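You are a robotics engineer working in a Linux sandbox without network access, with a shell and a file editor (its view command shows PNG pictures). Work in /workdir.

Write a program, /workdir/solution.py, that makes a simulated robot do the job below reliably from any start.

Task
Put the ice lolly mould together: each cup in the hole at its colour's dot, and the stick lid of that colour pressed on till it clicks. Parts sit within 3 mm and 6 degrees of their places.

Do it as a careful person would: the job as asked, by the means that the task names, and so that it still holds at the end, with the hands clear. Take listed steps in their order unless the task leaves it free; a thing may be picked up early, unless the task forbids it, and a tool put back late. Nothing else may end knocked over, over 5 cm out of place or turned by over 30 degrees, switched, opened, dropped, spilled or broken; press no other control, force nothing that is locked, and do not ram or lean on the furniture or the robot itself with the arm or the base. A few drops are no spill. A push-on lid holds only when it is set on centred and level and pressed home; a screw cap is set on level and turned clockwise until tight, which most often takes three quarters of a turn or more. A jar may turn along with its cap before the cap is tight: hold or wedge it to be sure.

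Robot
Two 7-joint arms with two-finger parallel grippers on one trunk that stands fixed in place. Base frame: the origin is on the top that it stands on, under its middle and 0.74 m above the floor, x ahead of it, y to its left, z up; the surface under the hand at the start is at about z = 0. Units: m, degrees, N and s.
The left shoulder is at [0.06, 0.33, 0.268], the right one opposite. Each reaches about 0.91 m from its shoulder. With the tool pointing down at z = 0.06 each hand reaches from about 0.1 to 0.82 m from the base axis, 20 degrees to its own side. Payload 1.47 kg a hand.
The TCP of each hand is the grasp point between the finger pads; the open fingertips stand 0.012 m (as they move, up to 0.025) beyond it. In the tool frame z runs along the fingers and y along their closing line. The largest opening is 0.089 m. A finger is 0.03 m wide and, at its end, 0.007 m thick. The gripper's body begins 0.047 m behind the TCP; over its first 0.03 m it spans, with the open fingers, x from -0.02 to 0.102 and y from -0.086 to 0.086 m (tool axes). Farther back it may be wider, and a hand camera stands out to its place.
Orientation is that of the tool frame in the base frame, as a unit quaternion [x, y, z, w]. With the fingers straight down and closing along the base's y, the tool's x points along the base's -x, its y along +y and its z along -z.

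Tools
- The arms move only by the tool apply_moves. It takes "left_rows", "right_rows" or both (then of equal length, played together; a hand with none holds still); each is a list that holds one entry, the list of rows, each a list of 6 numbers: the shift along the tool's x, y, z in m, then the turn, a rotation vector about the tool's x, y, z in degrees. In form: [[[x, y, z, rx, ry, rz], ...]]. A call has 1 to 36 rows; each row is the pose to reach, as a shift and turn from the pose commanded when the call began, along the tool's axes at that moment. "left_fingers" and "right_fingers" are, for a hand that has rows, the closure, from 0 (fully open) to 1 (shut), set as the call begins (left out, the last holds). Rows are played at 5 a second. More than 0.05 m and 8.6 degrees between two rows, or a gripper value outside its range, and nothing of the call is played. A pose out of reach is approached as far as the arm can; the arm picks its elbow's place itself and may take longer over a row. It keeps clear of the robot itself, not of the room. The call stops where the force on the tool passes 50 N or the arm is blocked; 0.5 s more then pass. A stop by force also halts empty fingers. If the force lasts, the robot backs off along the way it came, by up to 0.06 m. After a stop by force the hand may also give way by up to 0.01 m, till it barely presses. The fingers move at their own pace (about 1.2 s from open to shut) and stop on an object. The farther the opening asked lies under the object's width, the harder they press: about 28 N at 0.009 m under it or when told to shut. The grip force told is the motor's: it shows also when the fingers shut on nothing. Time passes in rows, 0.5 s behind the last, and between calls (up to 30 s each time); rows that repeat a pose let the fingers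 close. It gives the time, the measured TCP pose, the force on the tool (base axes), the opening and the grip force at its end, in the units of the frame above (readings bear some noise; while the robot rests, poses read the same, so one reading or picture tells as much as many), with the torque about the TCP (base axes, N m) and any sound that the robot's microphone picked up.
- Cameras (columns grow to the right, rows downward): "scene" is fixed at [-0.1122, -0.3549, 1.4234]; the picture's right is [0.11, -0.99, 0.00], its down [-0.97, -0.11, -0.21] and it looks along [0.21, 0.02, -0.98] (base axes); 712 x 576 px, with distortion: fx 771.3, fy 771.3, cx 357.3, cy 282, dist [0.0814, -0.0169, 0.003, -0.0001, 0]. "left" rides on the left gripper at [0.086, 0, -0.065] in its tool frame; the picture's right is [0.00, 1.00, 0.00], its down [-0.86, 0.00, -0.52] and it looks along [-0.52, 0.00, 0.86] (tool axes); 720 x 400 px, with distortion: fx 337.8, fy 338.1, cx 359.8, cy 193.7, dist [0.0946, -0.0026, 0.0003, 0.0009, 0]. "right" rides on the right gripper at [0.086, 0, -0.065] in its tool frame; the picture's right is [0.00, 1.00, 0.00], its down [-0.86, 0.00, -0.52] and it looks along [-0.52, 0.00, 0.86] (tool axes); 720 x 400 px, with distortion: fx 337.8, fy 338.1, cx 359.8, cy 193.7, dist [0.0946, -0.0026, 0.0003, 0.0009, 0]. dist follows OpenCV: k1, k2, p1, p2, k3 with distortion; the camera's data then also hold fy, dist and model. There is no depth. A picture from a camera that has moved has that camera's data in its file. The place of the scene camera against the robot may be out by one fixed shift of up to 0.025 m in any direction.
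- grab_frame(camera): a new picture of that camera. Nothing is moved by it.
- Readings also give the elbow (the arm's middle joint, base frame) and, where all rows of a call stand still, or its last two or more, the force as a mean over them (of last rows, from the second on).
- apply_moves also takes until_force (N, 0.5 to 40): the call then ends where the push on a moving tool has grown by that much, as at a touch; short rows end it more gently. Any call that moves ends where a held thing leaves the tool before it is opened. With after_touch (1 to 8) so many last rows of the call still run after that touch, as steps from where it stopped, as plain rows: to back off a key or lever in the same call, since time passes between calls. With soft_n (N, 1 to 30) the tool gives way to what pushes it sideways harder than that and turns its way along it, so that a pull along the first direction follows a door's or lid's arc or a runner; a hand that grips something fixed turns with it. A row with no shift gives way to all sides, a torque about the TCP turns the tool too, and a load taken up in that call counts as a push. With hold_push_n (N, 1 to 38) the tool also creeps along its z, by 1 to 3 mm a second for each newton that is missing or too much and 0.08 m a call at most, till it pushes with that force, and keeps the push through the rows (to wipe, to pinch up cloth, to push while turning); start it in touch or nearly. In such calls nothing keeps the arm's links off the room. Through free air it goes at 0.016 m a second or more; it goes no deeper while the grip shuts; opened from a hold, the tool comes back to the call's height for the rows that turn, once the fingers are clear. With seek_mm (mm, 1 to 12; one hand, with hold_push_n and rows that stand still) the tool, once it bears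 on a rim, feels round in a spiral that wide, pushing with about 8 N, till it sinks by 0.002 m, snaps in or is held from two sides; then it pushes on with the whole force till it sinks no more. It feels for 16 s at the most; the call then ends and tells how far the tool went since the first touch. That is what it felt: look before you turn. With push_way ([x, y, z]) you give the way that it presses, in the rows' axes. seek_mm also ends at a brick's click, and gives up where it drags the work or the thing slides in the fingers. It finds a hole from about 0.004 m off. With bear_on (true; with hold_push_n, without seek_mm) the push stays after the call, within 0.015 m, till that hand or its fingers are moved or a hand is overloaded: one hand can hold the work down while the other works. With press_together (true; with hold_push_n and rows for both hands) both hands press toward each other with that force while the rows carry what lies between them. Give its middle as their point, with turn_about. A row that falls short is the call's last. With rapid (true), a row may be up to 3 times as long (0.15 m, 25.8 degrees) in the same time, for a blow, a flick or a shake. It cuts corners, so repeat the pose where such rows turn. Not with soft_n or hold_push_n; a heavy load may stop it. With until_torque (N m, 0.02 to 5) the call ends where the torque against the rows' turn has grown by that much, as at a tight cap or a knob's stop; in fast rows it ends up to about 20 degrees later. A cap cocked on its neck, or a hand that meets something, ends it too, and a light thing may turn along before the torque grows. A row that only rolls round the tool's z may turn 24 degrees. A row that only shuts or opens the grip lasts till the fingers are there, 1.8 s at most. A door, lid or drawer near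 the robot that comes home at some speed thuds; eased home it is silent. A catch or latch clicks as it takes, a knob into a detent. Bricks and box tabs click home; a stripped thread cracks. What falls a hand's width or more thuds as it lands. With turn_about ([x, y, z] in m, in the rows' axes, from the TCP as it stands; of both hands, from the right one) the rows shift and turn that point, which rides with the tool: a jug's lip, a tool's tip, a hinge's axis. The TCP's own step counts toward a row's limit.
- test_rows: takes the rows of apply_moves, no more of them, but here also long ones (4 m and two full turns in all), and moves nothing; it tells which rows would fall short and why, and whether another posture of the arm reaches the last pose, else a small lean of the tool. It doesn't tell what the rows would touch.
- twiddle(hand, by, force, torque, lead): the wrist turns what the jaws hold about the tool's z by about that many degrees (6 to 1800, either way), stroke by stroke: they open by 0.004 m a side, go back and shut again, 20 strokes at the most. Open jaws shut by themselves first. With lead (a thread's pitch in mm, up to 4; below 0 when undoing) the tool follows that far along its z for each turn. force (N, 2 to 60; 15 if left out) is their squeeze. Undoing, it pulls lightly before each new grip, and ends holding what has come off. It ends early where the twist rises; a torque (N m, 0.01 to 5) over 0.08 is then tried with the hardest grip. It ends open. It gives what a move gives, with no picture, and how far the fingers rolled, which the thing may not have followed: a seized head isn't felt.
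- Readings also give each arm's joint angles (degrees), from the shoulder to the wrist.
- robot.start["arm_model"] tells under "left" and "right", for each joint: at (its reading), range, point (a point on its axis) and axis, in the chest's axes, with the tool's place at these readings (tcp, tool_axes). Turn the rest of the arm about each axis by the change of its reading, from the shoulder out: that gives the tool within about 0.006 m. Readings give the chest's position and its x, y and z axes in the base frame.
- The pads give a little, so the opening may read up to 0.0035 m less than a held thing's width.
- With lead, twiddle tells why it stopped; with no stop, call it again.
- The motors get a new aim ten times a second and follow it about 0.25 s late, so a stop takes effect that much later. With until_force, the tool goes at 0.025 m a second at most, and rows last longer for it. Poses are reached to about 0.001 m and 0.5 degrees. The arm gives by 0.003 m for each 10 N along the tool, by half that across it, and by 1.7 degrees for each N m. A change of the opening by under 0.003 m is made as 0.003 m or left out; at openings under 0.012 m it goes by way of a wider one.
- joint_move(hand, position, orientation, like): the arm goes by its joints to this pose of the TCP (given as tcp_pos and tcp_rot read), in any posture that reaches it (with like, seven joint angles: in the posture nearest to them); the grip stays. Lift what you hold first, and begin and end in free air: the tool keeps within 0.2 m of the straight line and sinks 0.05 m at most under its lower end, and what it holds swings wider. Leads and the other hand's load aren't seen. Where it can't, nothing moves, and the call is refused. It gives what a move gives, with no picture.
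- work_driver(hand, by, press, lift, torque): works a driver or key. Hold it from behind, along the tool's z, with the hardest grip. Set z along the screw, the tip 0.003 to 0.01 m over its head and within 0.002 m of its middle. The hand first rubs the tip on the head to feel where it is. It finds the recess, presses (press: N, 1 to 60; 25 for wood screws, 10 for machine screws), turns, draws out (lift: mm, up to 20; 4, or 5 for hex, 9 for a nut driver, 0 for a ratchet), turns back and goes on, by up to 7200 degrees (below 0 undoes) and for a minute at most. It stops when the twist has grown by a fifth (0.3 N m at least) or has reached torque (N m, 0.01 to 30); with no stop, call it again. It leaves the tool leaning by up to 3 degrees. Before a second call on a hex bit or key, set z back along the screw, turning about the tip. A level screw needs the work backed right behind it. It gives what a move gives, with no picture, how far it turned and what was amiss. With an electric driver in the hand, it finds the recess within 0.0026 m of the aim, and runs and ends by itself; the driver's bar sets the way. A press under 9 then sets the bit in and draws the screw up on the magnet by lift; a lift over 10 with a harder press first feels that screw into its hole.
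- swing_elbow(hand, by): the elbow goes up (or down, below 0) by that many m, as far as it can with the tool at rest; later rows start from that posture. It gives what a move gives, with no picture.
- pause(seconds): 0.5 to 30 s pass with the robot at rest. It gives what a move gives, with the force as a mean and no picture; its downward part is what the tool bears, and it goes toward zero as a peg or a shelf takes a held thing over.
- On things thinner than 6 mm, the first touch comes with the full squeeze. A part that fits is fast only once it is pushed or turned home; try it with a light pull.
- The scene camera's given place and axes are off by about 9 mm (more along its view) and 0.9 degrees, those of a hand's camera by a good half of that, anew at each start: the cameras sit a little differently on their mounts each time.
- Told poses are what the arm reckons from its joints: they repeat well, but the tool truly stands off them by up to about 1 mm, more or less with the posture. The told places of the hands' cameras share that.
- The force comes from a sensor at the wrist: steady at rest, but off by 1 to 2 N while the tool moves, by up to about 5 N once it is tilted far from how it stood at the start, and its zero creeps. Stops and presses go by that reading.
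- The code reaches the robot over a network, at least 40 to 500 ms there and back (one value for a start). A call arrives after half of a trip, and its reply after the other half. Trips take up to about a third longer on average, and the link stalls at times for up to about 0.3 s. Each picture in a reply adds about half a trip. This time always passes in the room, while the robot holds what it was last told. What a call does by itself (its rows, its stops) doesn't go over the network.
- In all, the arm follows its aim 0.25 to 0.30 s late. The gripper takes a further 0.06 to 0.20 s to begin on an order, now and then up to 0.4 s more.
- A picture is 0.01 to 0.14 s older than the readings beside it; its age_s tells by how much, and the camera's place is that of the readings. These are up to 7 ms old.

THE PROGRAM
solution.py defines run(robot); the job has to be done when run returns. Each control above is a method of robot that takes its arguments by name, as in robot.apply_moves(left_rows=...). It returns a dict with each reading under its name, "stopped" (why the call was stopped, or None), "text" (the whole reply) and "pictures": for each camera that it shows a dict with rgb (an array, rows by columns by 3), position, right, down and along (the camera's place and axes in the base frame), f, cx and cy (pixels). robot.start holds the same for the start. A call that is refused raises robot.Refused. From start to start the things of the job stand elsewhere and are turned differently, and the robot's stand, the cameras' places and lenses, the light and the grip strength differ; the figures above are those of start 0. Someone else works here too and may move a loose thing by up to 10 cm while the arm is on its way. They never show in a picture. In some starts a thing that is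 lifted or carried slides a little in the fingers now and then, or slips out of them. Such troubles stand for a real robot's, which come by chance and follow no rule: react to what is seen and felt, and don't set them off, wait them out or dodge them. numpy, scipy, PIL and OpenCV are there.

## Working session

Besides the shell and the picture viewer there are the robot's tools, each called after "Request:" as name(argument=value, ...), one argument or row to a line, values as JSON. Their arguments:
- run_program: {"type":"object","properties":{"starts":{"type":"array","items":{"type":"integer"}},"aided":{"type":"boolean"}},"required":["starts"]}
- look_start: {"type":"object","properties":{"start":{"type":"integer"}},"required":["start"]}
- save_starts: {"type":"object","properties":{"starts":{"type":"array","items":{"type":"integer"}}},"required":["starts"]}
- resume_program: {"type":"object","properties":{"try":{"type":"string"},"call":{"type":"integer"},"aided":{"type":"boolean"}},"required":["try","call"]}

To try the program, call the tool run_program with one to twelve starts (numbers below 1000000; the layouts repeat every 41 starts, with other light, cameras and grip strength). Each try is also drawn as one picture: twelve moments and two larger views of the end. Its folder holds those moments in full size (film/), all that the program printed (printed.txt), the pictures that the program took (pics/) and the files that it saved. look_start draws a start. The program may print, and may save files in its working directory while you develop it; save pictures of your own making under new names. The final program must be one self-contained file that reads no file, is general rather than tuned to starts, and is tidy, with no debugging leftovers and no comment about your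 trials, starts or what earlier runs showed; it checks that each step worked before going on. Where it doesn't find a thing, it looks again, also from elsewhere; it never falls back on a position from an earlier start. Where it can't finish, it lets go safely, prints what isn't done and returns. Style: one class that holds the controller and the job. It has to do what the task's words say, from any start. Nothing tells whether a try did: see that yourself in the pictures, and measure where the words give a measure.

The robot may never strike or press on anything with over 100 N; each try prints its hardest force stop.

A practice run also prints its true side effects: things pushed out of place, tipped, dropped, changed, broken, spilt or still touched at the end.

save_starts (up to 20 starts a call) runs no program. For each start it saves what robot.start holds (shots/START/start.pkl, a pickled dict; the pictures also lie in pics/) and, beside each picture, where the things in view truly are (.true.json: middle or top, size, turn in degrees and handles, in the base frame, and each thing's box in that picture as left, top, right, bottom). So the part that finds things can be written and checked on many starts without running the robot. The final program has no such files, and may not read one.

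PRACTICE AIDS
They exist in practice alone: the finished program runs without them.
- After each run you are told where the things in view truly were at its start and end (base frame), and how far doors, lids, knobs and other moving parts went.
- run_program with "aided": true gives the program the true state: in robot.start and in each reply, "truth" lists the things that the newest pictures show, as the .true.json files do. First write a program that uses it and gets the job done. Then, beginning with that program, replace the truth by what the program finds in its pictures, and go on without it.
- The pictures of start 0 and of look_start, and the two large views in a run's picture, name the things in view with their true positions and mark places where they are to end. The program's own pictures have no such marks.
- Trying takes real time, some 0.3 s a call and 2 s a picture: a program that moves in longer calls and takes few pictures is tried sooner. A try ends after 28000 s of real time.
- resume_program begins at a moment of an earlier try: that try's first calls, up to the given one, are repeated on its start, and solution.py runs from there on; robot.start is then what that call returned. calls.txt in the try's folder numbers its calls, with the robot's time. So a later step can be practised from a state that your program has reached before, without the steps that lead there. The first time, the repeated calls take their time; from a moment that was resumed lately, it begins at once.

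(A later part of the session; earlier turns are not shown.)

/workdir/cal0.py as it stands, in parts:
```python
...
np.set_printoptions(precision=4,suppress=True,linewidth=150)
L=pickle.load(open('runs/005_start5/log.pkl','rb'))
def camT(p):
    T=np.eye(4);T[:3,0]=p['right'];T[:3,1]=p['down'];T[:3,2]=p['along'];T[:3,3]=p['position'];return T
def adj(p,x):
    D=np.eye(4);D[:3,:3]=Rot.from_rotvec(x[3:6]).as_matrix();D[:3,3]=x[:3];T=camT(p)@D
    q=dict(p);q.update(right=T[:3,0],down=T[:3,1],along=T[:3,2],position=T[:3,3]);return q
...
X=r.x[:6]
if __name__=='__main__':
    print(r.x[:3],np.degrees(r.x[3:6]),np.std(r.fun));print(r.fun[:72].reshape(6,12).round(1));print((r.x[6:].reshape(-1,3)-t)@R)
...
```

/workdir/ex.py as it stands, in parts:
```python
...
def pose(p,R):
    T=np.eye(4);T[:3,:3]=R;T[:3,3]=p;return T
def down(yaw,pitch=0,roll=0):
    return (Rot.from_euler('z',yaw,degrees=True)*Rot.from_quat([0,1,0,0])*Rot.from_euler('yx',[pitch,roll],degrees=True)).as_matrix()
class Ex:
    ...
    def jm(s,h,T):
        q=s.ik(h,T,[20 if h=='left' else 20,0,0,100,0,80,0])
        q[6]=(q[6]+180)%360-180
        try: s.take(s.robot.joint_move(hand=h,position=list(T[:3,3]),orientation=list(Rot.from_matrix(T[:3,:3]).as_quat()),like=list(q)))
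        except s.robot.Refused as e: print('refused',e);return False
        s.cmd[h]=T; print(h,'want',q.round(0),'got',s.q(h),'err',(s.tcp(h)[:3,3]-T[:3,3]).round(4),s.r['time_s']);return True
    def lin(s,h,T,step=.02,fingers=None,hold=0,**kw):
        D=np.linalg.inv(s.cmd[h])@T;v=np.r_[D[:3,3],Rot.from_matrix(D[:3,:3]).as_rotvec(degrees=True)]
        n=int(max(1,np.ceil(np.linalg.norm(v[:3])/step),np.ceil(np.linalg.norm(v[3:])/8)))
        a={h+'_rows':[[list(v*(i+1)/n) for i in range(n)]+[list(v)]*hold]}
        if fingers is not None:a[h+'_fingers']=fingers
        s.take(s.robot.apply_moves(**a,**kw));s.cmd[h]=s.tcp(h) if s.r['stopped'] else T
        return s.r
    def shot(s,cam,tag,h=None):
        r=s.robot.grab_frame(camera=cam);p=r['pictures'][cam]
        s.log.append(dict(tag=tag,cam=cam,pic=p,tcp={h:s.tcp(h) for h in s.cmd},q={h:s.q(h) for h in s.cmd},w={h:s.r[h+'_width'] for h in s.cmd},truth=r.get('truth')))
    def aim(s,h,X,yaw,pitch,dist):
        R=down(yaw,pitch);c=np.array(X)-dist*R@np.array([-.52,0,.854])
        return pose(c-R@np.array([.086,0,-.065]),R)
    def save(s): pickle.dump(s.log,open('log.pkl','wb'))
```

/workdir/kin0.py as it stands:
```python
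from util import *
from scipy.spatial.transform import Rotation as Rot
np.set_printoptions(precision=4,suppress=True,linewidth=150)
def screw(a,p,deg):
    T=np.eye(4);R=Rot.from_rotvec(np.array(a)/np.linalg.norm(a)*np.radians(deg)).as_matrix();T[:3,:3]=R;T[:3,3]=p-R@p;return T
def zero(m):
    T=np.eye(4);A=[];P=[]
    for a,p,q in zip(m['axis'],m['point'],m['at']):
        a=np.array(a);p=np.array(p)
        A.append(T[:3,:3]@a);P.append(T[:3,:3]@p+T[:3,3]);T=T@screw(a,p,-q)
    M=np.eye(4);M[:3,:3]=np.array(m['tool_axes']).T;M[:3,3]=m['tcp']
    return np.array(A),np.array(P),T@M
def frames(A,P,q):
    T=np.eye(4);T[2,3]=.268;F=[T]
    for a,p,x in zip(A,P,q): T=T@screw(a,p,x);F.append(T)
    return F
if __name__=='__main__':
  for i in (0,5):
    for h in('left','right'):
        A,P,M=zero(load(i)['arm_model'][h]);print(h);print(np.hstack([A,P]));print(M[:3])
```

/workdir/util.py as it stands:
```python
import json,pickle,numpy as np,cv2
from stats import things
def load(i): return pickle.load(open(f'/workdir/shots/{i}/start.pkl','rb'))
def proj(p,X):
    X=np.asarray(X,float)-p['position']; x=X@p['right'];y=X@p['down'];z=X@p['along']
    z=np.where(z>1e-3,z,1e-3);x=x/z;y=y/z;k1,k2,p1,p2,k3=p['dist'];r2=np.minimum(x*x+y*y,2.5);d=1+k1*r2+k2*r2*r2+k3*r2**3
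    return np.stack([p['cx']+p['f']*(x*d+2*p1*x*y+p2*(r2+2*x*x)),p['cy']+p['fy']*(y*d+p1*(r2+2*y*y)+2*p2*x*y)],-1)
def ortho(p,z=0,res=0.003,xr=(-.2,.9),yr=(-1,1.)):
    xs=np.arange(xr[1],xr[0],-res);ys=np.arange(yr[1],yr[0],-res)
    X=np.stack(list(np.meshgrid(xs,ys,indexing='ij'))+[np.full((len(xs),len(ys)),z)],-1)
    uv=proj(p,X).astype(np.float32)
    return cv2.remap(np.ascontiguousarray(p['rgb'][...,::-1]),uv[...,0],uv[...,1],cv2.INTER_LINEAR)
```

View /workdir/pics/m.png

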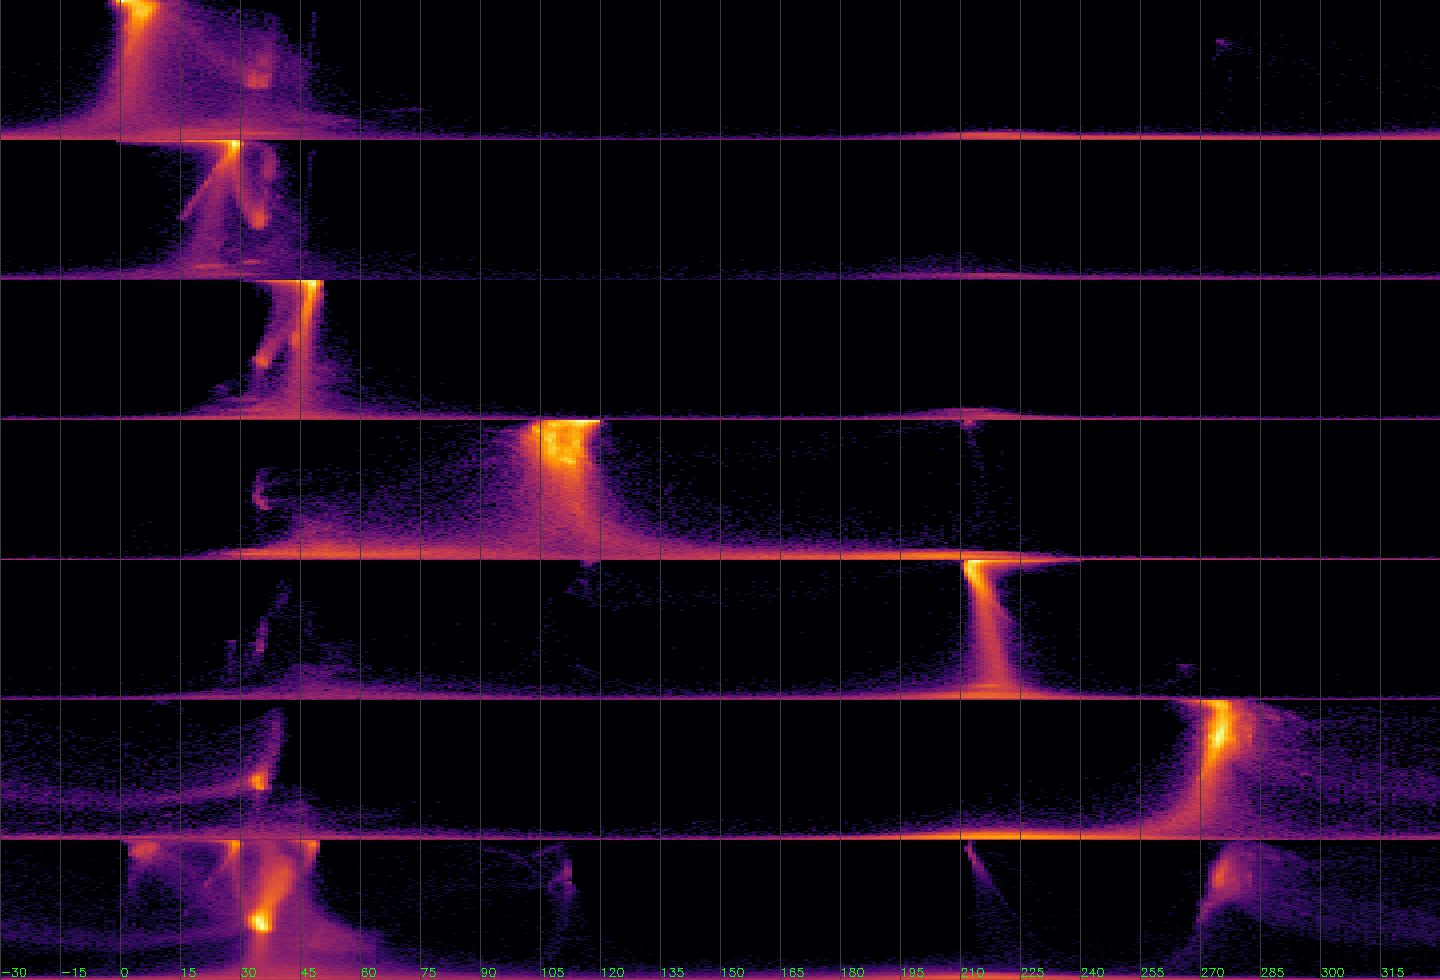

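```bash
cd /workdir; cat > solution.py <<'E'
import sys;sys.path.insert(0,'/workdir')
from ex import *
def run(robot):
    e=Ex(robot)
    e.jm('left',pose([.33,.1,.3],down(-90)))
    e.jm('right',e.aim('right',[.33,.1,.35],90,-58.7,.25))
    for f in (0,.3,.6,.85,1):
        e.lin('left',e.cmd['left'],fingers=f,hold=2);e.shot('right','front');print(f,e.r['left_width'],e.r['left_grasp_force'],e.r['time_s'])
        if f in(.6,1): e.shot('left','self')
    e.jm('left',pose([.33,.1,.3],down(0)))
    e.shot('right','side')
    e.lin('left',e.cmd['left'],fingers=.6,hold=2);e.shot('right','side')
    e.jm('left',pose([.33,.3,.3],down(0)))
    e.jm('right',e.aim('right',[0,0,.1],135,-40,.3));e.shot('right','pole')
    e.jm('right',e.aim('right',[0,0,.1],180,-25,.3));e.shot('right','pole')
    e.jm('right',pose([.3,-.25,.3],down(0)))
    e.save()
E
```

```text
(no output)
```

Request:
run_program(
  starts=[5],
)

```text
start 5: the program ran to its end; ended at 44 s after 24 calls; force stops 0; side effects: none; picture: runs/006_start5/film.png
truly, at the start (base frame, m): lolly stand middle [0.282, 0.032, 0.033], turned 23.0 degrees; red lolly cup middle [0.354, 0.204, 0.048], turned -96.0 degrees; yellow lolly cup middle [0.192, 0.356, 0.015], turned -63.0 degrees; blue lolly cup middle [0.437, 0.39, 0.043], turned 7.0 degrees; green lolly cup middle [0.424, 0.198, 0.048], turned -96.0 degrees; orange lolly cup middle [0.196, 0.24, 0.043], turned -68.0 degrees; red stick lid middle [0.487, -0.202, 0.02], turned 40.0 degrees; yellow stick lid middle [0.376, -0.404, 0.02], turned 70.0 degrees; blue stick lid middle [0.252, -0.389, 0.02], turned 60.0 degrees; green stick lid middle [0.265, -0.157, 0.052], turned 106.0 degrees; purple stick lid middle [0.601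, -0.194, 0.02], turned 164.0 degrees; orange stick lid middle [0.36, -0.133, 0.02], turned 80.0 degrees; stick block middle [0.34, -0.25, 0.028], turned -90.0 degrees; cup drainer middle [0.358, 0.247, 0.012], turned -96.0 degrees; leaflet middle [0.656, 0.118, 0.133], turned -88.0 degrees
truly, at the end (base frame, m): lolly stand middle [0.282, 0.032, 0.033], turned 23.0 degrees; red lolly cup middle [0.354, 0.204, 0.048], turned -96.0 degrees; yellow lolly cup middle [0.192, 0.356, 0.015], turned -63.0 degrees; green lolly cup middle [0.424, 0.198, 0.048], turned -96.0 degrees; purple lolly cup middle [0.232, 0.445, 0.043], turned 37.0 degrees; orange lolly cup middle [0.196, 0.24, 0.043], turned -68.0 degrees; red stick lid middle [0.487, -0.202, 0.02], turned 40.0 degrees; yellow stick lid middle [0.376, -0.404, 0.02], turned 70.0 degrees; blue stick lid middle [0.252, -0.389, 0.02], turned 60.0 degrees; green stick lid middle [0.265, -0.157, 0.052], turned 106.0 degrees; purple stick lid middle [0.601, -0.194, 0.02], turned 164.0 degrees; orange stick lid middle [0.36, -0.133, 0.02], turned 80.0 degrees; stick block middle [0.34, -0.25, 0.028], turned -90.0 degrees; cup drainer middle [0.358, 0.247, 0.012], turned -96.0 degrees; leaflet middle [0.656, 0.118, 0.133], turned -88.0 degrees
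left want [ 19. -26.  18. 128.   8.  76. 123.] got [ 18.6 -25.8  18.  128.5   7.7  76.2 123. ] err [-0.0002  0.0002  0.    ] 6.1
right want [ 15. -39.   4. 143.  64.  68.  87.] got [ 14.6 -39.3   3.7 143.   63.7  68.6  86.7] err [-0.0005  0.      0.    ] 11.5
0 0.0888 0.0 12.9
0.3 0.0621 0.1 15.2
0.6 0.0361 0.0 17.6
0.85 0.0129 0.0 20.1
1 0.0 23.0 22.2
left want [  41.  -24.   -1.  129.   -0.   76. -139.] got [  43.   -24.1   -2.3  128.5   -0.8   75.7 -138.5] err [ 0.0003  0.0001 -0.0005] 29.0
left want [  35.  -45.  -20.  140.  -14.   83. -158.] got [  35.1  -45.   -20.   139.8  -14.    83.4 -157.7] err [0.0003 0.     0.    ] 33.4
right want [ 23. -58.   6. 169.  42.  86.  60.] got [ 23.4 -57.8   4.9 169.4  41.8  85.8  60.5] err [-0.0002 -0.0001 -0.0001] 34.9
right want [ 37. -18.  21. 132.  28.  81.  49.] got [ 34.7 -18.9  23.6 132.   28.2  81.5  48.1] err [ 0.0001 -0.0009  0.0006] 37.7
right want [  40.  -47.  -14.  142.  -11.   85. -149.] got [  39.8  -47.6  -14.5  142.2  -10.6   84.5 -149. ] err [-0.0002 -0.0002 -0.0002] 43.7
```

```bash
cd /workdir; cat > g1.py <<'E'
from cal0 import *
L=pickle.load(open('runs/006_start5/log.pkl','rb'))
print([(i,l['tag'],l['w']['left']) for i,l in enumerate(L)])
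def rect(l,ax,off=0):
    T=l['tcp']['left'];r=.0005
    u=np.arange(-.11,.11,r);v=np.arange(-.17,.04,r);U,V=np.meshgrid(u,v)
    G=np.stack([U*0+off,U,V] if ax=='y' else [U,U*0+off,V],-1)@T[:3,:3].T+T[:3,3]
    uv=proj(adj(l['pic'],X),G).astype(np.float32);im=cv2.remap(l['pic']['rgb'][...,::-1].copy(),uv[...,0],uv[...,1],cv2.INTER_CUBIC)
    im=(255*(im/255.)**.55).astype(np.uint8)
    for a in np.arange(-.1,.101,.01):
        for b in np.arange(-.16,.031,.01):
            z=abs(a)<1e-6 or abs(b)<1e-6;f=round(a*100)%5==0 and round(b*100)%5==0
            cv2.circle(im,(round((a+.11)/r),round((b+.17)/r)),2 if f else 1,(0,255,255) if z else (0,0,255),-1)
    return im
fr=[l for l in L if l['tag']=='front'];si=[l for l in L if l['tag']=='side']
cv2.imwrite('pics/m.png',np.vstack([np.hstack([rect(l,'y',-.008) for l in fr[:4]]),np.hstack([rect(fr[4],'y',-.008),rect(si[0],'x',-.0),rect(si[0],'x',-.03),rect(si[1],'x',-.02)])]))
g=lambda i:(255*(L[i]['pic']['rgb'][...,::-1]/255.)**.6).astype(np.uint8)
cv2.imwrite('pics/m2.png',np.vstack([np.hstack([g(3),g(6)]),np.hstack([g(9),g(10)])]))
E
python3 g1.py
```

```text
[(0, 'front', 0.0888), (1, 'front', 0.0621), (2, 'front', 0.0361), (3, 'self', 0.0361), (4, 'front', 0.0129), (5, 'front', 0.0), (6, 'self', 0.0), (7, 'side', 0.0), (8, 'side', 0.0361), (9, 'pole', 0.0361), (10, 'pole', 0.0361)]
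```

View /workdir/pics/m.png

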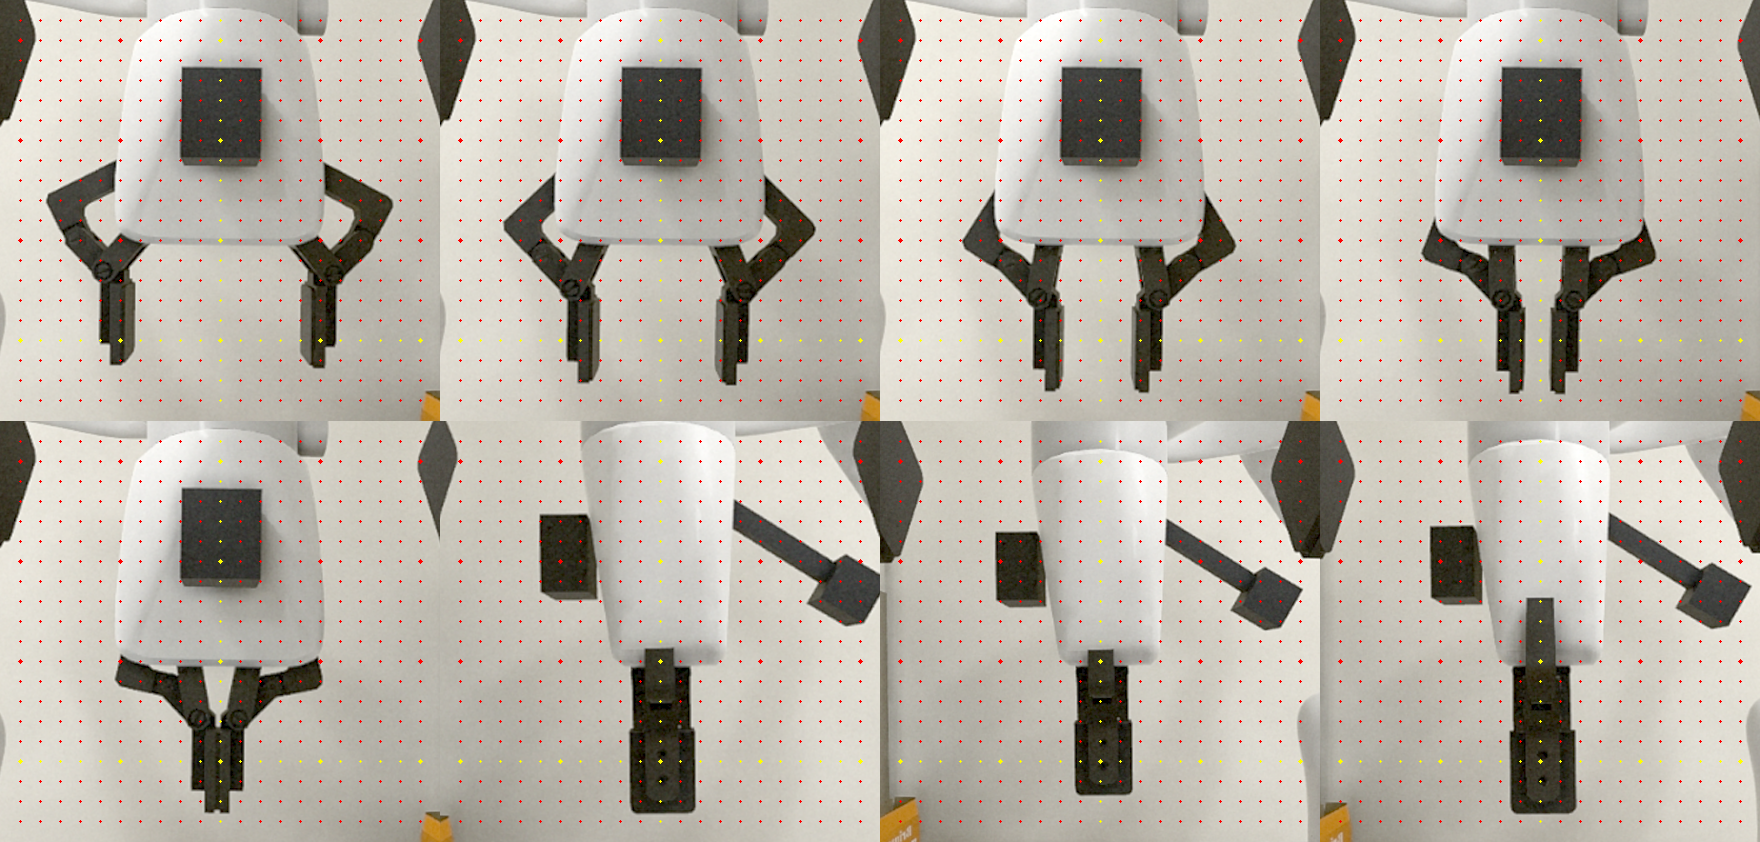

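View /workdir/pics/m2.png

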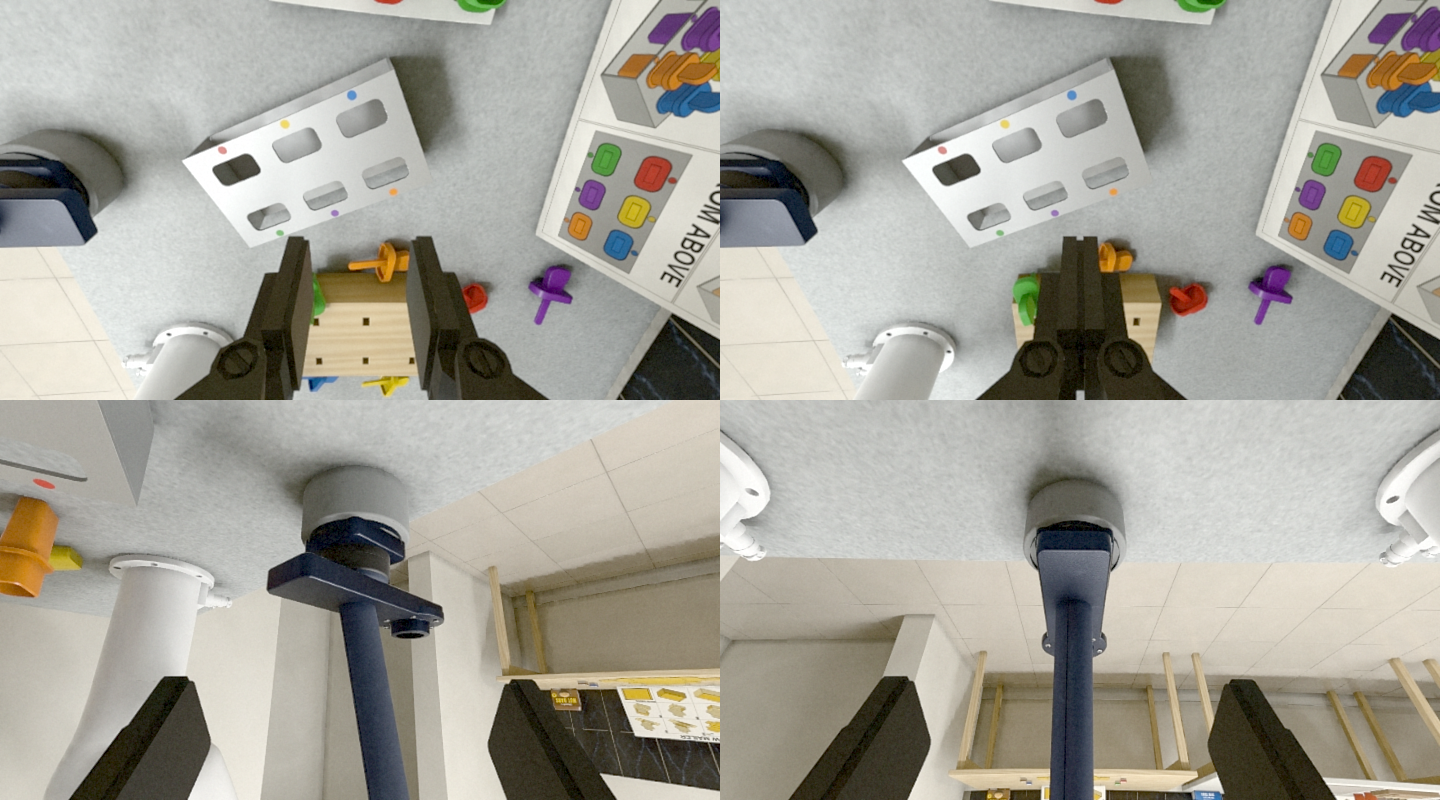

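```bash
mkdir -p /workdir/src; cd /workdir; cat > src/a_geometry.py <<'E'
"""Puts the ice lolly mould together with two arms.

The hand cameras are calibrated on the stand's dots, and every cup and lid is found by fitting its
outline to the pictures. A part that lies on its side is passed from hand to hand to bring it upright.
All moves are checked beforehand against a model of the arms and of what stands on the table.
"""
from itertools import product
from types import SimpleNamespace as Record

import cv2
import numpy as np
from scipy.optimize import least_squares
from scipy.spatial.transform import Rotation

HANDS = ("left", "right")
OTHER = {"left": "right", "right": "left"}
COLOURS = ("red", "yellow", "blue", "green", "purple", "orange")
WOOD = len(COLOURS)
UP = np.array([0.0, 0.0, 1.0])


# ---------------------------------------------------------------- poses

def pose(position=(0, 0, 0), rotation=None):
    frame = np.eye(4)
    frame[:3, 3] = position
    if rotation is not None:
        frame[:3, :3] = rotation
    return frame


def shift(x=0.0, y=0.0, z=0.0):
    return pose((x, y, z))


def turn(axis, degrees):
    i = "xyz".index(axis)
    j, k = (i + 1) % 3, (i + 2) % 3
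    frame = np.eye(4)
    frame[j, j] = frame[k, k] = np.cos(np.radians(degrees))
    frame[k, j] = np.sin(np.radians(degrees))
    frame[j, k] = -frame[k, j]
    return frame


def level(x, y, z, yaw):
    return shift(x, y, z) @ turn("z", yaw)


def nudge(step):
    """The pose of a shift and a rotation vector in radians."""
    return pose(step[:3], cv2.Rodrigues(np.array(step[3:6], float))[0])


def inverse(frame):
    return pose(-frame[:3, :3].T @ frame[:3, 3], frame[:3, :3].T)


def carry(frame, points):
    return np.asarray(points) @ frame[:3, :3].T + frame[:3, 3]


def rotation_vector(rotation):
    return cv2.Rodrigues(np.ascontiguousarray(rotation))[0].ravel()


def heading(frame):
    return np.degrees(np.arctan2(frame[1, 0], frame[0, 0]))


def lean(frame):
    """Degrees between a frame's z and the vertical."""
    return np.degrees(np.arccos(np.clip(frame[2, 2], -1, 1)))


def apart(a, b):
    """Metres and degrees between two poses."""
    return (np.linalg.norm(a[:3, 3] - b[:3, 3]),
            np.degrees(np.linalg.norm(rotation_vector(a[:3, :3].T @ b[:3, :3]))))


def twin(frame, like):
    """Cups and lids look the same after half a turn: the one of the two poses that is nearer to like."""
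    return frame if np.trace(frame[:3, :2].T @ like[:3, :2]) >= 0 else frame @ turn("z", 180)


def between(a, b, share):
    step = inverse(a) @ b
    return a @ nudge(share * np.r_[step[:3, 3], rotation_vector(step[:3, :3])])


def rounded(half_a, half_b, radius):
    """The outline of a rectangle with round corners."""
    points = []
    for k, (sa, sb) in enumerate(((1, 1), (-1, 1), (-1, -1), (1, -1))):
        angles = np.radians(90 * k + np.linspace(0, 90, 5))
        points.append(np.c_[sa * (half_a - radius) + radius * np.cos(angles),
                            sb * (half_b - radius) + radius * np.sin(angles)])
    return np.vstack(points)


def loft(*rings):
    """The corners of a convex solid through level rings (z, half x, half y, corner radius)."""
    return np.vstack([np.c_[rounded(*ring[1:]), np.full(20, ring[0])] for ring in rings])


def blade(low, high, half_x, half_y, radius):
    """The corners of a flat upright tab with round corners."""
    x, z = rounded(half_x, (high - low) / 2, radius).T
    return np.vstack([np.c_[x, np.full(20, y), z + (high + low) / 2] for y in (-half_y, half_y)])


E
cat > src/c_vision.py <<'E'
# ---------------------------------------------------------------- pictures

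def balance(rgb):
    """The picture without its colour cast, which is taken from the grey things in it."""
    image = rgb.astype(np.float32)
    sample = image[::4, ::4].reshape(-1, 3)
    gain = np.ones(3, np.float32)
    for limit in (0.35, 0.2, 0.12):
        tones = sample * gain
        grey = (tones.max(1) > 50) & (sample.max(1) < 240) & (np.ptp(tones, axis=1) < limit * tones.max(1))
        if grey.sum() > 100:
            gain = 1 / np.median(sample[grey] / sample[grey].mean(1, keepdims=True), axis=0)
    return image * gain


def classify(image):
    """For each pixel the index of its colour, WOOD, or -1."""
    hue, purity, value = cv2.split(cv2.cvtColor(cv2.GaussianBlur(image, (0, 0), 0.7), cv2.COLOR_RGB2HSV))
    hue = (hue + 30) % 360 - 30
    vivid = (purity > 0.36) & (purity * value > 18)
    labels = np.full(hue.shape, -1, np.int8)
    labels[(hue > 29) & (hue < 44) & (purity > 0.27) & (purity * value > 14)] = WOOD
    rules = {"red": (hue > -20) & (hue < 12),
             "orange": (hue >= 12) & (hue < 31.5) & (purity > 0.36 + 0.04 * np.clip(hue - 24, 0, 8)),
             "yellow": (hue < 62) & ((hue > 42.5) & (purity > 0.5) | (hue > 33) & (purity > 0.94)),
             "green": (hue > 85) & (hue < 150),
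             "blue": (hue > 198) & (hue < 242),
             "purple": (hue > 255) & (hue < 315)}
    for name, rule in rules.items():
        labels[rule & vivid] = COLOURS.index(name)
    # The shaded inside of an orange or yellow cup looks redder than its outside.
    for name, shade in (("orange", "red"), ("yellow", "orange")):
        own = (labels == COLOURS.index(name)).astype(np.uint8)
        outlines = cv2.findContours(own, cv2.RETR_EXTERNAL, cv2.CHAIN_APPROX_SIMPLE)[0]
        filled = cv2.drawContours(own, outlines, -1, 1, -1) > 0
        labels[filled & np.isin(labels, (COLOURS.index(shade), WOOD)) & (purity > 0.85)] = COLOURS.index(name)
    return labels


def project(view, points):
    """The pixels of points in the base frame; far outside the picture for those behind the camera."""
    local = (np.asarray(points) - view.camera[:3, 3]) @ view.camera[:3, :3]
    depth = np.maximum(local[..., 2], 1e-4)
    x, y = local[..., 0] / depth, local[..., 1] / depth
    k1, k2, p1, p2, k3 = view.dist
    r2 = np.minimum(x * x + y * y, 2.5)
    gain = 1 + r2 * (k1 + r2 * (k2 + r2 * k3))
    pixels = np.stack([x * gain + 2 * p1 * x * y + p2 * (r2 + 2 * x * x),
                       y * gain + 2 * p2 * x * y + p1 * (r2 + 2 * y * y)], axis=-1)
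    pixels = np.clip(pixels * view.focal + view.middle, -3000, 3000)
    return np.where(local[..., 2:] > 0.005, pixels, -3000.0)


def rays(view, pixels):
    """Unit directions in the base frame through these pixels."""
    matrix = np.array([[view.focal[0], 0, view.middle[0]], [0, view.focal[1], view.middle[1]], [0, 0, 1]])
    flat = cv2.undistortPoints(np.array(pixels, float).reshape(-1, 1, 2), matrix, view.dist).reshape(-1, 2)
    ways = np.c_[flat, np.ones(len(flat))] @ view.camera[:3, :3].T
    return ways / np.linalg.norm(ways, axis=1, keepdims=True)


def on_plane(view, pixels, height):
    ways = rays(view, pixels)
    return view.camera[:3, 3] + ways * ((height - view.camera[2, 3]) / np.minimum(ways[:, 2:], -1e-3))


def lookup(image, pixels, outside):
    columns, rows = np.rint(pixels[..., 0]).astype(int), np.rint(pixels[..., 1]).astype(int)
    within = (columns >= 0) & (columns < image.shape[1]) & (rows >= 0) & (rows < image.shape[0])
    values = image[np.where(within, rows, 0), np.where(within, columns, 0)]
    values[~within] = outside
    return values


def interpolate(image, pixels):
    pixels = pixels.astype(np.float32)
    return cv2.remap(image, pixels[..., 0], pixels[..., 1], cv2.INTER_LINEAR, borderMode=cv2.BORDER_REPLICATE)


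def outline(view, solids, frame, spacing):
    """Points along the outline of a group of convex solids: in its own frame, as pixels, and their normals."""
    hulls = []
    for corners in solids:
        pixels = project(view, carry(frame, corners))
        order = cv2.convexHull(pixels.astype(np.float32), returnPoints=False).ravel()
        sides = pixels[np.roll(order, -1)] - pixels[order]
        lengths = np.linalg.norm(sides, axis=1) + 1e-9
        hulls.append((corners[order], pixels[order], sides, lengths, sides[:, ::-1] * (1, -1) / lengths[:, None]))
    found = []
    for k, (corners, pixels, sides, lengths, normals) in enumerate(hulls):
        ends = np.cumsum(lengths)
        marks = np.arange(spacing / 2, ends[-1], max(spacing, ends[-1] / 150))
        side = np.searchsorted(ends, marks)
        share = (1 - (ends[side] - marks) / lengths[side])[:, None]
        at = pixels[side] + share * sides[side]
        free = np.ones(len(at), bool)
        for j, (_, others, _, _, facing) in enumerate(hulls):
            if j != k:
                free &= ((at + 2 * normals[side]) @ facing.T - (others * facing).sum(1)).max(1) > 1.0
        points = corners[side] + share * (np.roll(corners, -1, axis=0)[side] - corners[side])
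        found.append(np.c_[points, normals[side]][free])
    found = np.vstack(found)
    return found[:, :3], project(view, carry(frame, found[:, :3])), found[:, 3:]


def edge_offsets(view, colour, pixels, normals, reach):
    """How far along each normal a colour ends, to a fraction of a pixel, and how far to trust that."""
    steps = np.arange(-reach - 3, reach + 3.1, 0.5)
    track = pixels[:, None] + steps[:, None] * normals[:, None]
    labels = lookup(view.labels, track, -2)
    own = labels == colour
    ends = own[:, 5:-7] & own[:, 6:-6] & ~own[:, 7:-5] & ~own[:, 8:-4] & ~own[:, 10:-2]
    distance = np.where(ends, np.abs(steps[6:-6]), np.inf)
    index = distance.argmin(1) + 6
    rows = np.arange(len(pixels))
    window = interpolate(view.image, track)[rows[:, None], index[:, None] + np.arange(-5, 6)].astype(float)
    window -= 0.7 * window.mean(2, keepdims=True)
    contrast = window[:, 0] - window[:, -1]
    share = ((window - window[:, -1:]) * contrast[:, None]).sum(2) / ((contrast ** 2).sum(1, keepdims=True) + 1e-6)
    offsets = steps[index] - 2.75 + 0.5 * np.clip(share, 0, 1).sum(1)
    beyond = labels[rows, index + 4]
    trust = np.isfinite(distance.min(1)) * np.where((beyond >= 0) & (beyond < WOOD), 0.4, 1.0) * (beyond != -2)
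    return offsets, trust * (np.linalg.norm(contrast, axis=1) > 10)


E
cat > shape0.py <<'E'
exec(open('src/a_geometry.py').read());exec(open('src/c_vision.py').read())
import pickle,sys
np.set_printoptions(precision=2,suppress=True,linewidth=170)
def mk(l,X):
    p=l['pic'];v=Record(image=balance(p['rgb']),focal=np.array([p['f'],p['fy']]),middle=np.array([p['cx'],p['cy']]),dist=p['dist'],camera=pose(p['position'],np.c_[p['right'],p['down'],p['along']])@nudge(X));v.labels=classify(v.image);return v
def cup(s):
    a0,b0,r0,zc,a1,b1,r1,t,ac,bc,rc,a2,b2,r2,H=s/1000
    return [loft((0,a0,b0,r0),(zc,a1,b1,r1)),loft((zc,ac,bc,rc),(zc+t,ac,bc,rc)),loft((zc+t,a2,b2,r2),(H,a2,b2,r2))]
def lid(s):
    a,b,r,h,hw,ht,hr,H,sw,st,S=s/1000
    return [loft((0,a,b,r),(h,a,b,r)),blade(-.0,H,hw,ht,hr),blade(-S,h,sw,st,sw*.95)]
def fit(fn,s,objs,its=14):
    s=np.array(s,float);s0=s.copy()
    for it in range(its):
        reach=10 if it<4 else 5 if it<8 else 3;free=it>=3
        J=[];r=[];n=len(s)+6*len(objs)
        for k,o in enumerate(objs):
            for v in o['views']:
                sol=fn(s)
                tag=[np.c_[c] for c in sol]
                P,uv,N=outline(v,sol,o['T'],2)
                off,w=edge_offsets(v,o['c'],uv,N,reach)
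                j=np.zeros((len(P),n))
                for i in range(6): j[:,len(s)+6*k+i]=((project(v,carry(o['T']@nudge(np.eye(6)[i]*1e-5),P))-uv)*N).sum(1)/1e-5
                allc=np.vstack(sol);pc=project(v,carry(o['T'],allc))
                part=np.repeat(np.arange(3),[len(c) for c in sol])
                # support vertex of the solid that owns each sample
                sup=np.array([((pc[part==q]@N.T).max(0)-(uv*N).sum(1)) for q in range(3)]);own=np.abs(sup).argmin(0)
                for i in range(len(s)):
                    pc2=project(v,carry(o['T'],np.vstack(fn(s+np.eye(len(s))[i]*.05))))
                    A=np.where(part[:,None]==own[None],pc@N.T,-1e9);top=np.argsort(-A,0)[:2]
                    d=(pc2-pc)/.05;dd=np.linalg.norm(pc[top]-uv[None],axis=2)+1e-3;ww=(1/dd)/(1/dd).sum(0)
                    j[:,i]=((d[top]*N[None]).sum(2)*ww).sum(0)*free
                w=w/(1+(off/(reach/6))**2)
                J.append(j*np.sqrt(w)[:,None]);r.append(off*np.sqrt(w))
        J=np.vstack(J);r=np.concatenate(r);D=np.diag(np.r_[np.full(len(s),.3),np.tile([1e4]*3+[10]*3,len(objs))])
        x=np.linalg.solve(J.T@J+D,J.T@r);s+=x[:len(s)]
        for k,o in enumerate(objs):o['T']=o['T']@nudge(x[len(s)+6*k:][:6])
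    print(s,'rms',r.std())
    tiles=[]
    for o in objs:
        print(o['T'][:3,3]*1000,heading(o['T']),lean(o['T']),'low',min(carry(o['T'],c)[:,2].min() for c in fn(s))*1000)
        for v in o['views']:
            P,uv,N=outline(v,fn(s),o['T'],2);c=uv.mean(0);h=max(np.ptp(uv,axis=0))*.6;k=120/h
            im=cv2.warpAffine(v.image[...,::-1].clip(0,255).astype(np.uint8),np.array([[k,0,120-k*c[0]],[0,k,120-k*c[1]]]),(240,240),flags=cv2.INTER_CUBIC)
            for u in (uv-c)*k+120: cv2.circle(im,(int(round(u[0])),int(round(u[1]))),0,(255,255,255))
            tiles.append(im)
    return s,tiles
if __name__=='__main__':
    L=pickle.load(open('runs/005_start5/log.pkl','rb'));X=np.r_[.0026,-.001,-.0004,np.radians([.5076,.3873,.1115])]
    V=[mk(l,X if l['cam']=='right' else np.zeros(6)) for l in L]
    best=None
    T=level(.252,-.389,.02,60)@turn('x',108)
    lids=[dict(T=T,c=2,views=V[6:11]),dict(T=level(.36,-.133,.02,80)@turn('x',108),c=5,views=[V[1],V[3]]),dict(T=level(.265,-.157,.052,106),c=3,views=[V[0],V[3]])]
    for o in lids[:2]:
        sc=[]
        for sg in(108,-108):
            T=level(*o['T'][:3,3],heading(o['T']))@turn('x',sg);P,uv,N=outline(o['views'][0],lid(np.array([27,17,11,11,14,4,9,44,5.5,2,48])),T,2)
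            sc.append(((lookup(o['views'][0].labels,uv-3*N,-1)==o['c']).mean(),sg,T))
        o['T']=max(sc,key=lambda a:a[0])[2]
    s,t1=fit(lid,[27,17,11,11,14,4,9,44,5.5,2,48],lids)
    cups=[dict(T=level(.196,.24,0,-68),c=5,views=[V[3]]+V[12:16]),dict(T=level(.354,.204,0.005,-96),c=0,views=[V[0],V[12]])]
    sc=[]
    s0=np.array([19,9,5,59,23,13,7,3,27.5,17,11,24,14,8,85.])
    for sg in(82,-82):
        T=level(.192,.356,.015,-63)@turn('x',sg)@shift(z=-.0425);P,uv,N=outline(V[12],cup(s0),T,2);sc.append(((lookup(V[12].labels,uv-3*N,-1)==1).mean(),sg,T))
    cups.append(dict(T=max(sc,key=lambda a:a[0])[2],c=1,views=V[12:16]))
    s,t2=fit(cup,s0,cups)
    t=t1+t2
    while len(t)%7:t.append(t[0]*0)
    cv2.imwrite('pics/m.png',np.vstack([np.hstack(t[i:i+7]) for i in range(0,len(t),7)]))
E
python3 shape0.py
```

```text
[27.72 16.84 12.65  9.84 13.51  5.3   5.87 44.72  5.29  1.79 48.61] rms 0.29025537460338446
[ 253.71 -389.39   19.49] 59.12145568046138 107.95829948370564 low 0.2811982101328485
[ 360.8  -138.02   17.86] 80.04762934936264 107.36513339715435 low -1.6115212245965405
[ 261.12 -160.96   52.53] 104.22781959109156 8.90452218231097 low 4.368833783036346
[18.77  7.46  0.13 54.96 21.98  8.71  4.02  0.54 27.21 16.64 12.52 22.35 12.29  7.86 83.7 ] rms 0.2950255472962394
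[196.28 240.37  -2.08] -67.54391328740753 0.14765838180724758 low -2.121704649976115
[356.89 206.79  10.86] -93.77487500914256 2.982784639853963 low 9.807259164692335
[232.91 369.98  20.62] -67.01922577365079 97.70765786555775 low -6.072066282267308
```

View /workdir/pics/m.png

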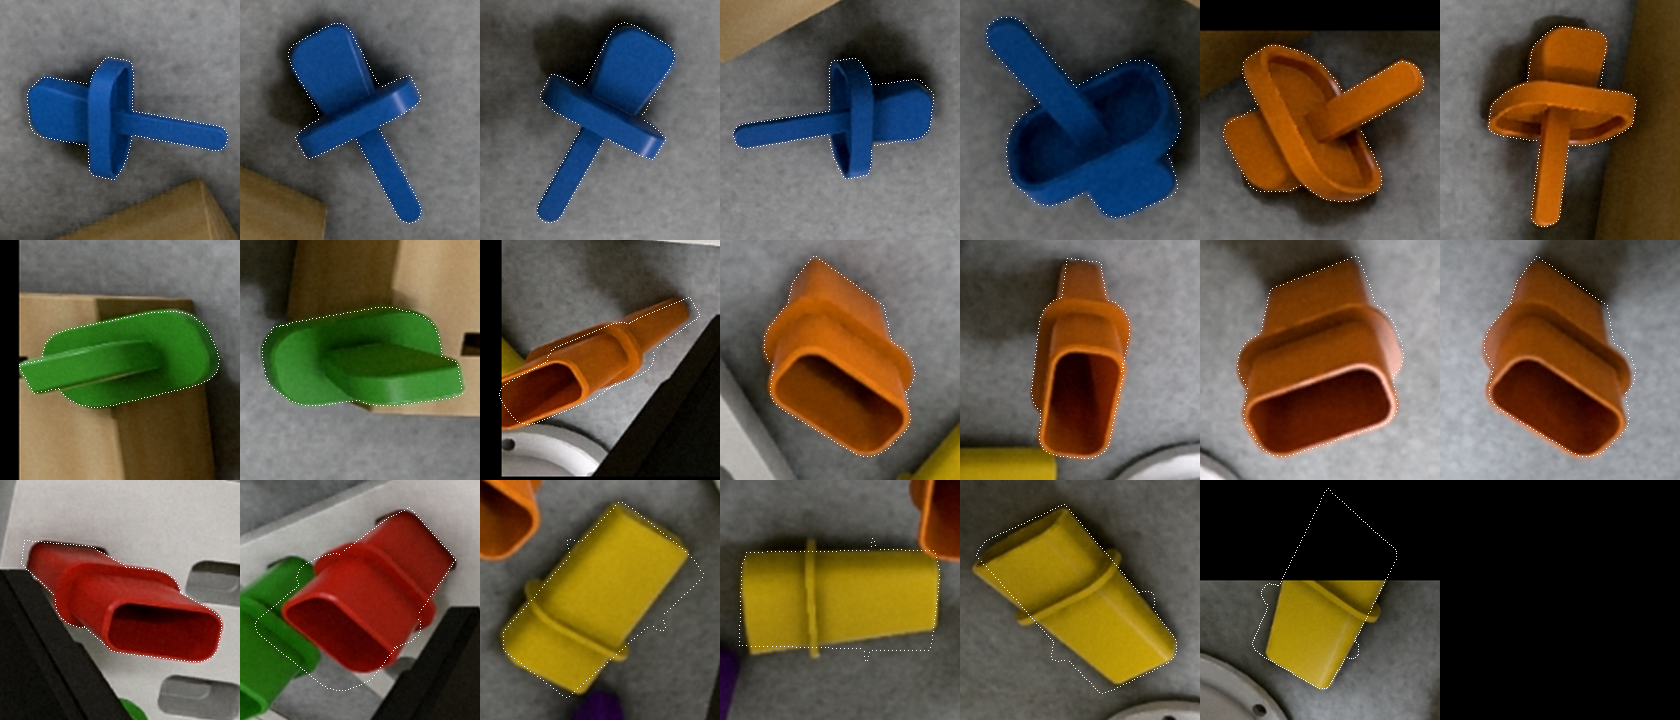

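```bash
cd /workdir; cat > solution.py <<'E'
import sys;sys.path.insert(0,'/workdir')
from ex import *
def show(e,h,tag):
    r=e.r;print(tag,r['time_s'],r[h+'_tcp_pos'],r[h+'_contact_force'],r[h+'_moment'],r[h+'_width'],r[h+'_grasp_force'],[l for l in r['text'].split('\n') if not l.startswith(('left_','right_','chest','time','left joints','right joints'))])
def run(robot):
    e=Ex(robot)
    st=np.array([.362,.064,.066]);hole=st+Rot.from_euler('z',-3,degrees=True).apply([0,.032,0])
    e.jm('right',pose([.3,-.25,.3],down(0)))
    for yaw,p in ((0,25),(-60,-5),(-130,25),(-200,0)):
        if e.jm('left',e.aim('left',st,yaw,p,.25)): e.shot('left','cal')
    G=pose([.335,.391,.0915],down(-94));up=pose([0,0,.1],np.eye(3))
    e.jm('left',up@G);e.lin('left',up@G,fingers=.55,hold=1);e.shot('left','pre')
    e.lin('left',G);show(e,'left','at')
    e.lin('left',G,fingers=.85,hold=0);show(e,'left','shut')
    e.lin('left',up@G);show(e,'left','up');e.shot('left','held')
    e.jm('left',pose([.33,.05,.3],down(-90)))
    e.jm('right',e.aim('right',[.33,.05,.265],90,-58.7,.17))
    for yaw in(-90,-45,0):
        e.jm('left',pose([.33,.05,.3],down(yaw)));e.shot('right','cupheld');e.shot('left','held')
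    e.jm('right',pose([.3,-.25,.3],down(0)))
    P=pose(hole+[0,0,.03],down(-3))
    e.jm('left',up@P);e.shot('left','over')
    e.lin('left',pose([0,0,.04],np.eye(3))@P);e.shot('left','over')
    e.lin('left',pose([0,0,-.008],np.eye(3))@P,step=.004,until_force=4);show(e,'left','seat')
    e.lin('left',e.cmd['left'],fingers=.6,hold=1);show(e,'left','open')
    e.lin('left',up@P);e.shot('left','placed');print(e.truth['yellow lolly cup'])
    e.jm('left',pose([.33,.35,.3],down(0)))
    for yaw,p in ((0,25),(60,-5),(130,25),(200,0)):
        if e.jm('right',e.aim('right',st,yaw,p,.25)): e.shot('right','cal')
    G=pose([.248,-.251,.093],down(86))
    e.jm('right',up@G);e.lin('right',up@G,fingers=.7,hold=1);e.shot('right','pre')
    e.lin('right',G);show(e,'right','at')
    e.lin('right',G,fingers=1,hold=0);show(e,'right','shut')
    e.lin('right',up@G);show(e,'right','up');e.shot('right','lidheld')
    c=e.truth['yellow lolly cup'];top=c['foot_top_z'][1]
    P=pose([*c['centre'][:2],top+.037],down(c['yaw']))
    e.jm('right',up@P);e.shot('right','lidover')
    e.lin('right',pose([0,0,.01],np.eye(3))@P);e.shot('right','lidover');show(e,'right','over')
    e.lin('right',pose([0,0,-.012],np.eye(3))@P,step=.002,until_force=3);show(e,'right','touch')
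    for i in range(14):
        e.lin('right',pose([0,0,-.001],np.eye(3))@e.cmd['right'],hold=1);show(e,'right','push')
        if e.r['right_contact_force'][2]>36:break
    e.lin('right',pose([0,0,.008],np.eye(3))@e.cmd['right'],hold=1);show(e,'right','relax')
    e.lin('right',e.cmd['right'],fingers=.7,hold=1)
    e.lin('right',up@P);e.shot('right','done');print(e.truth['yellow stick lid'],e.truth['yellow lolly cup'])
    e.save()
E
```

```text
(no output)
```

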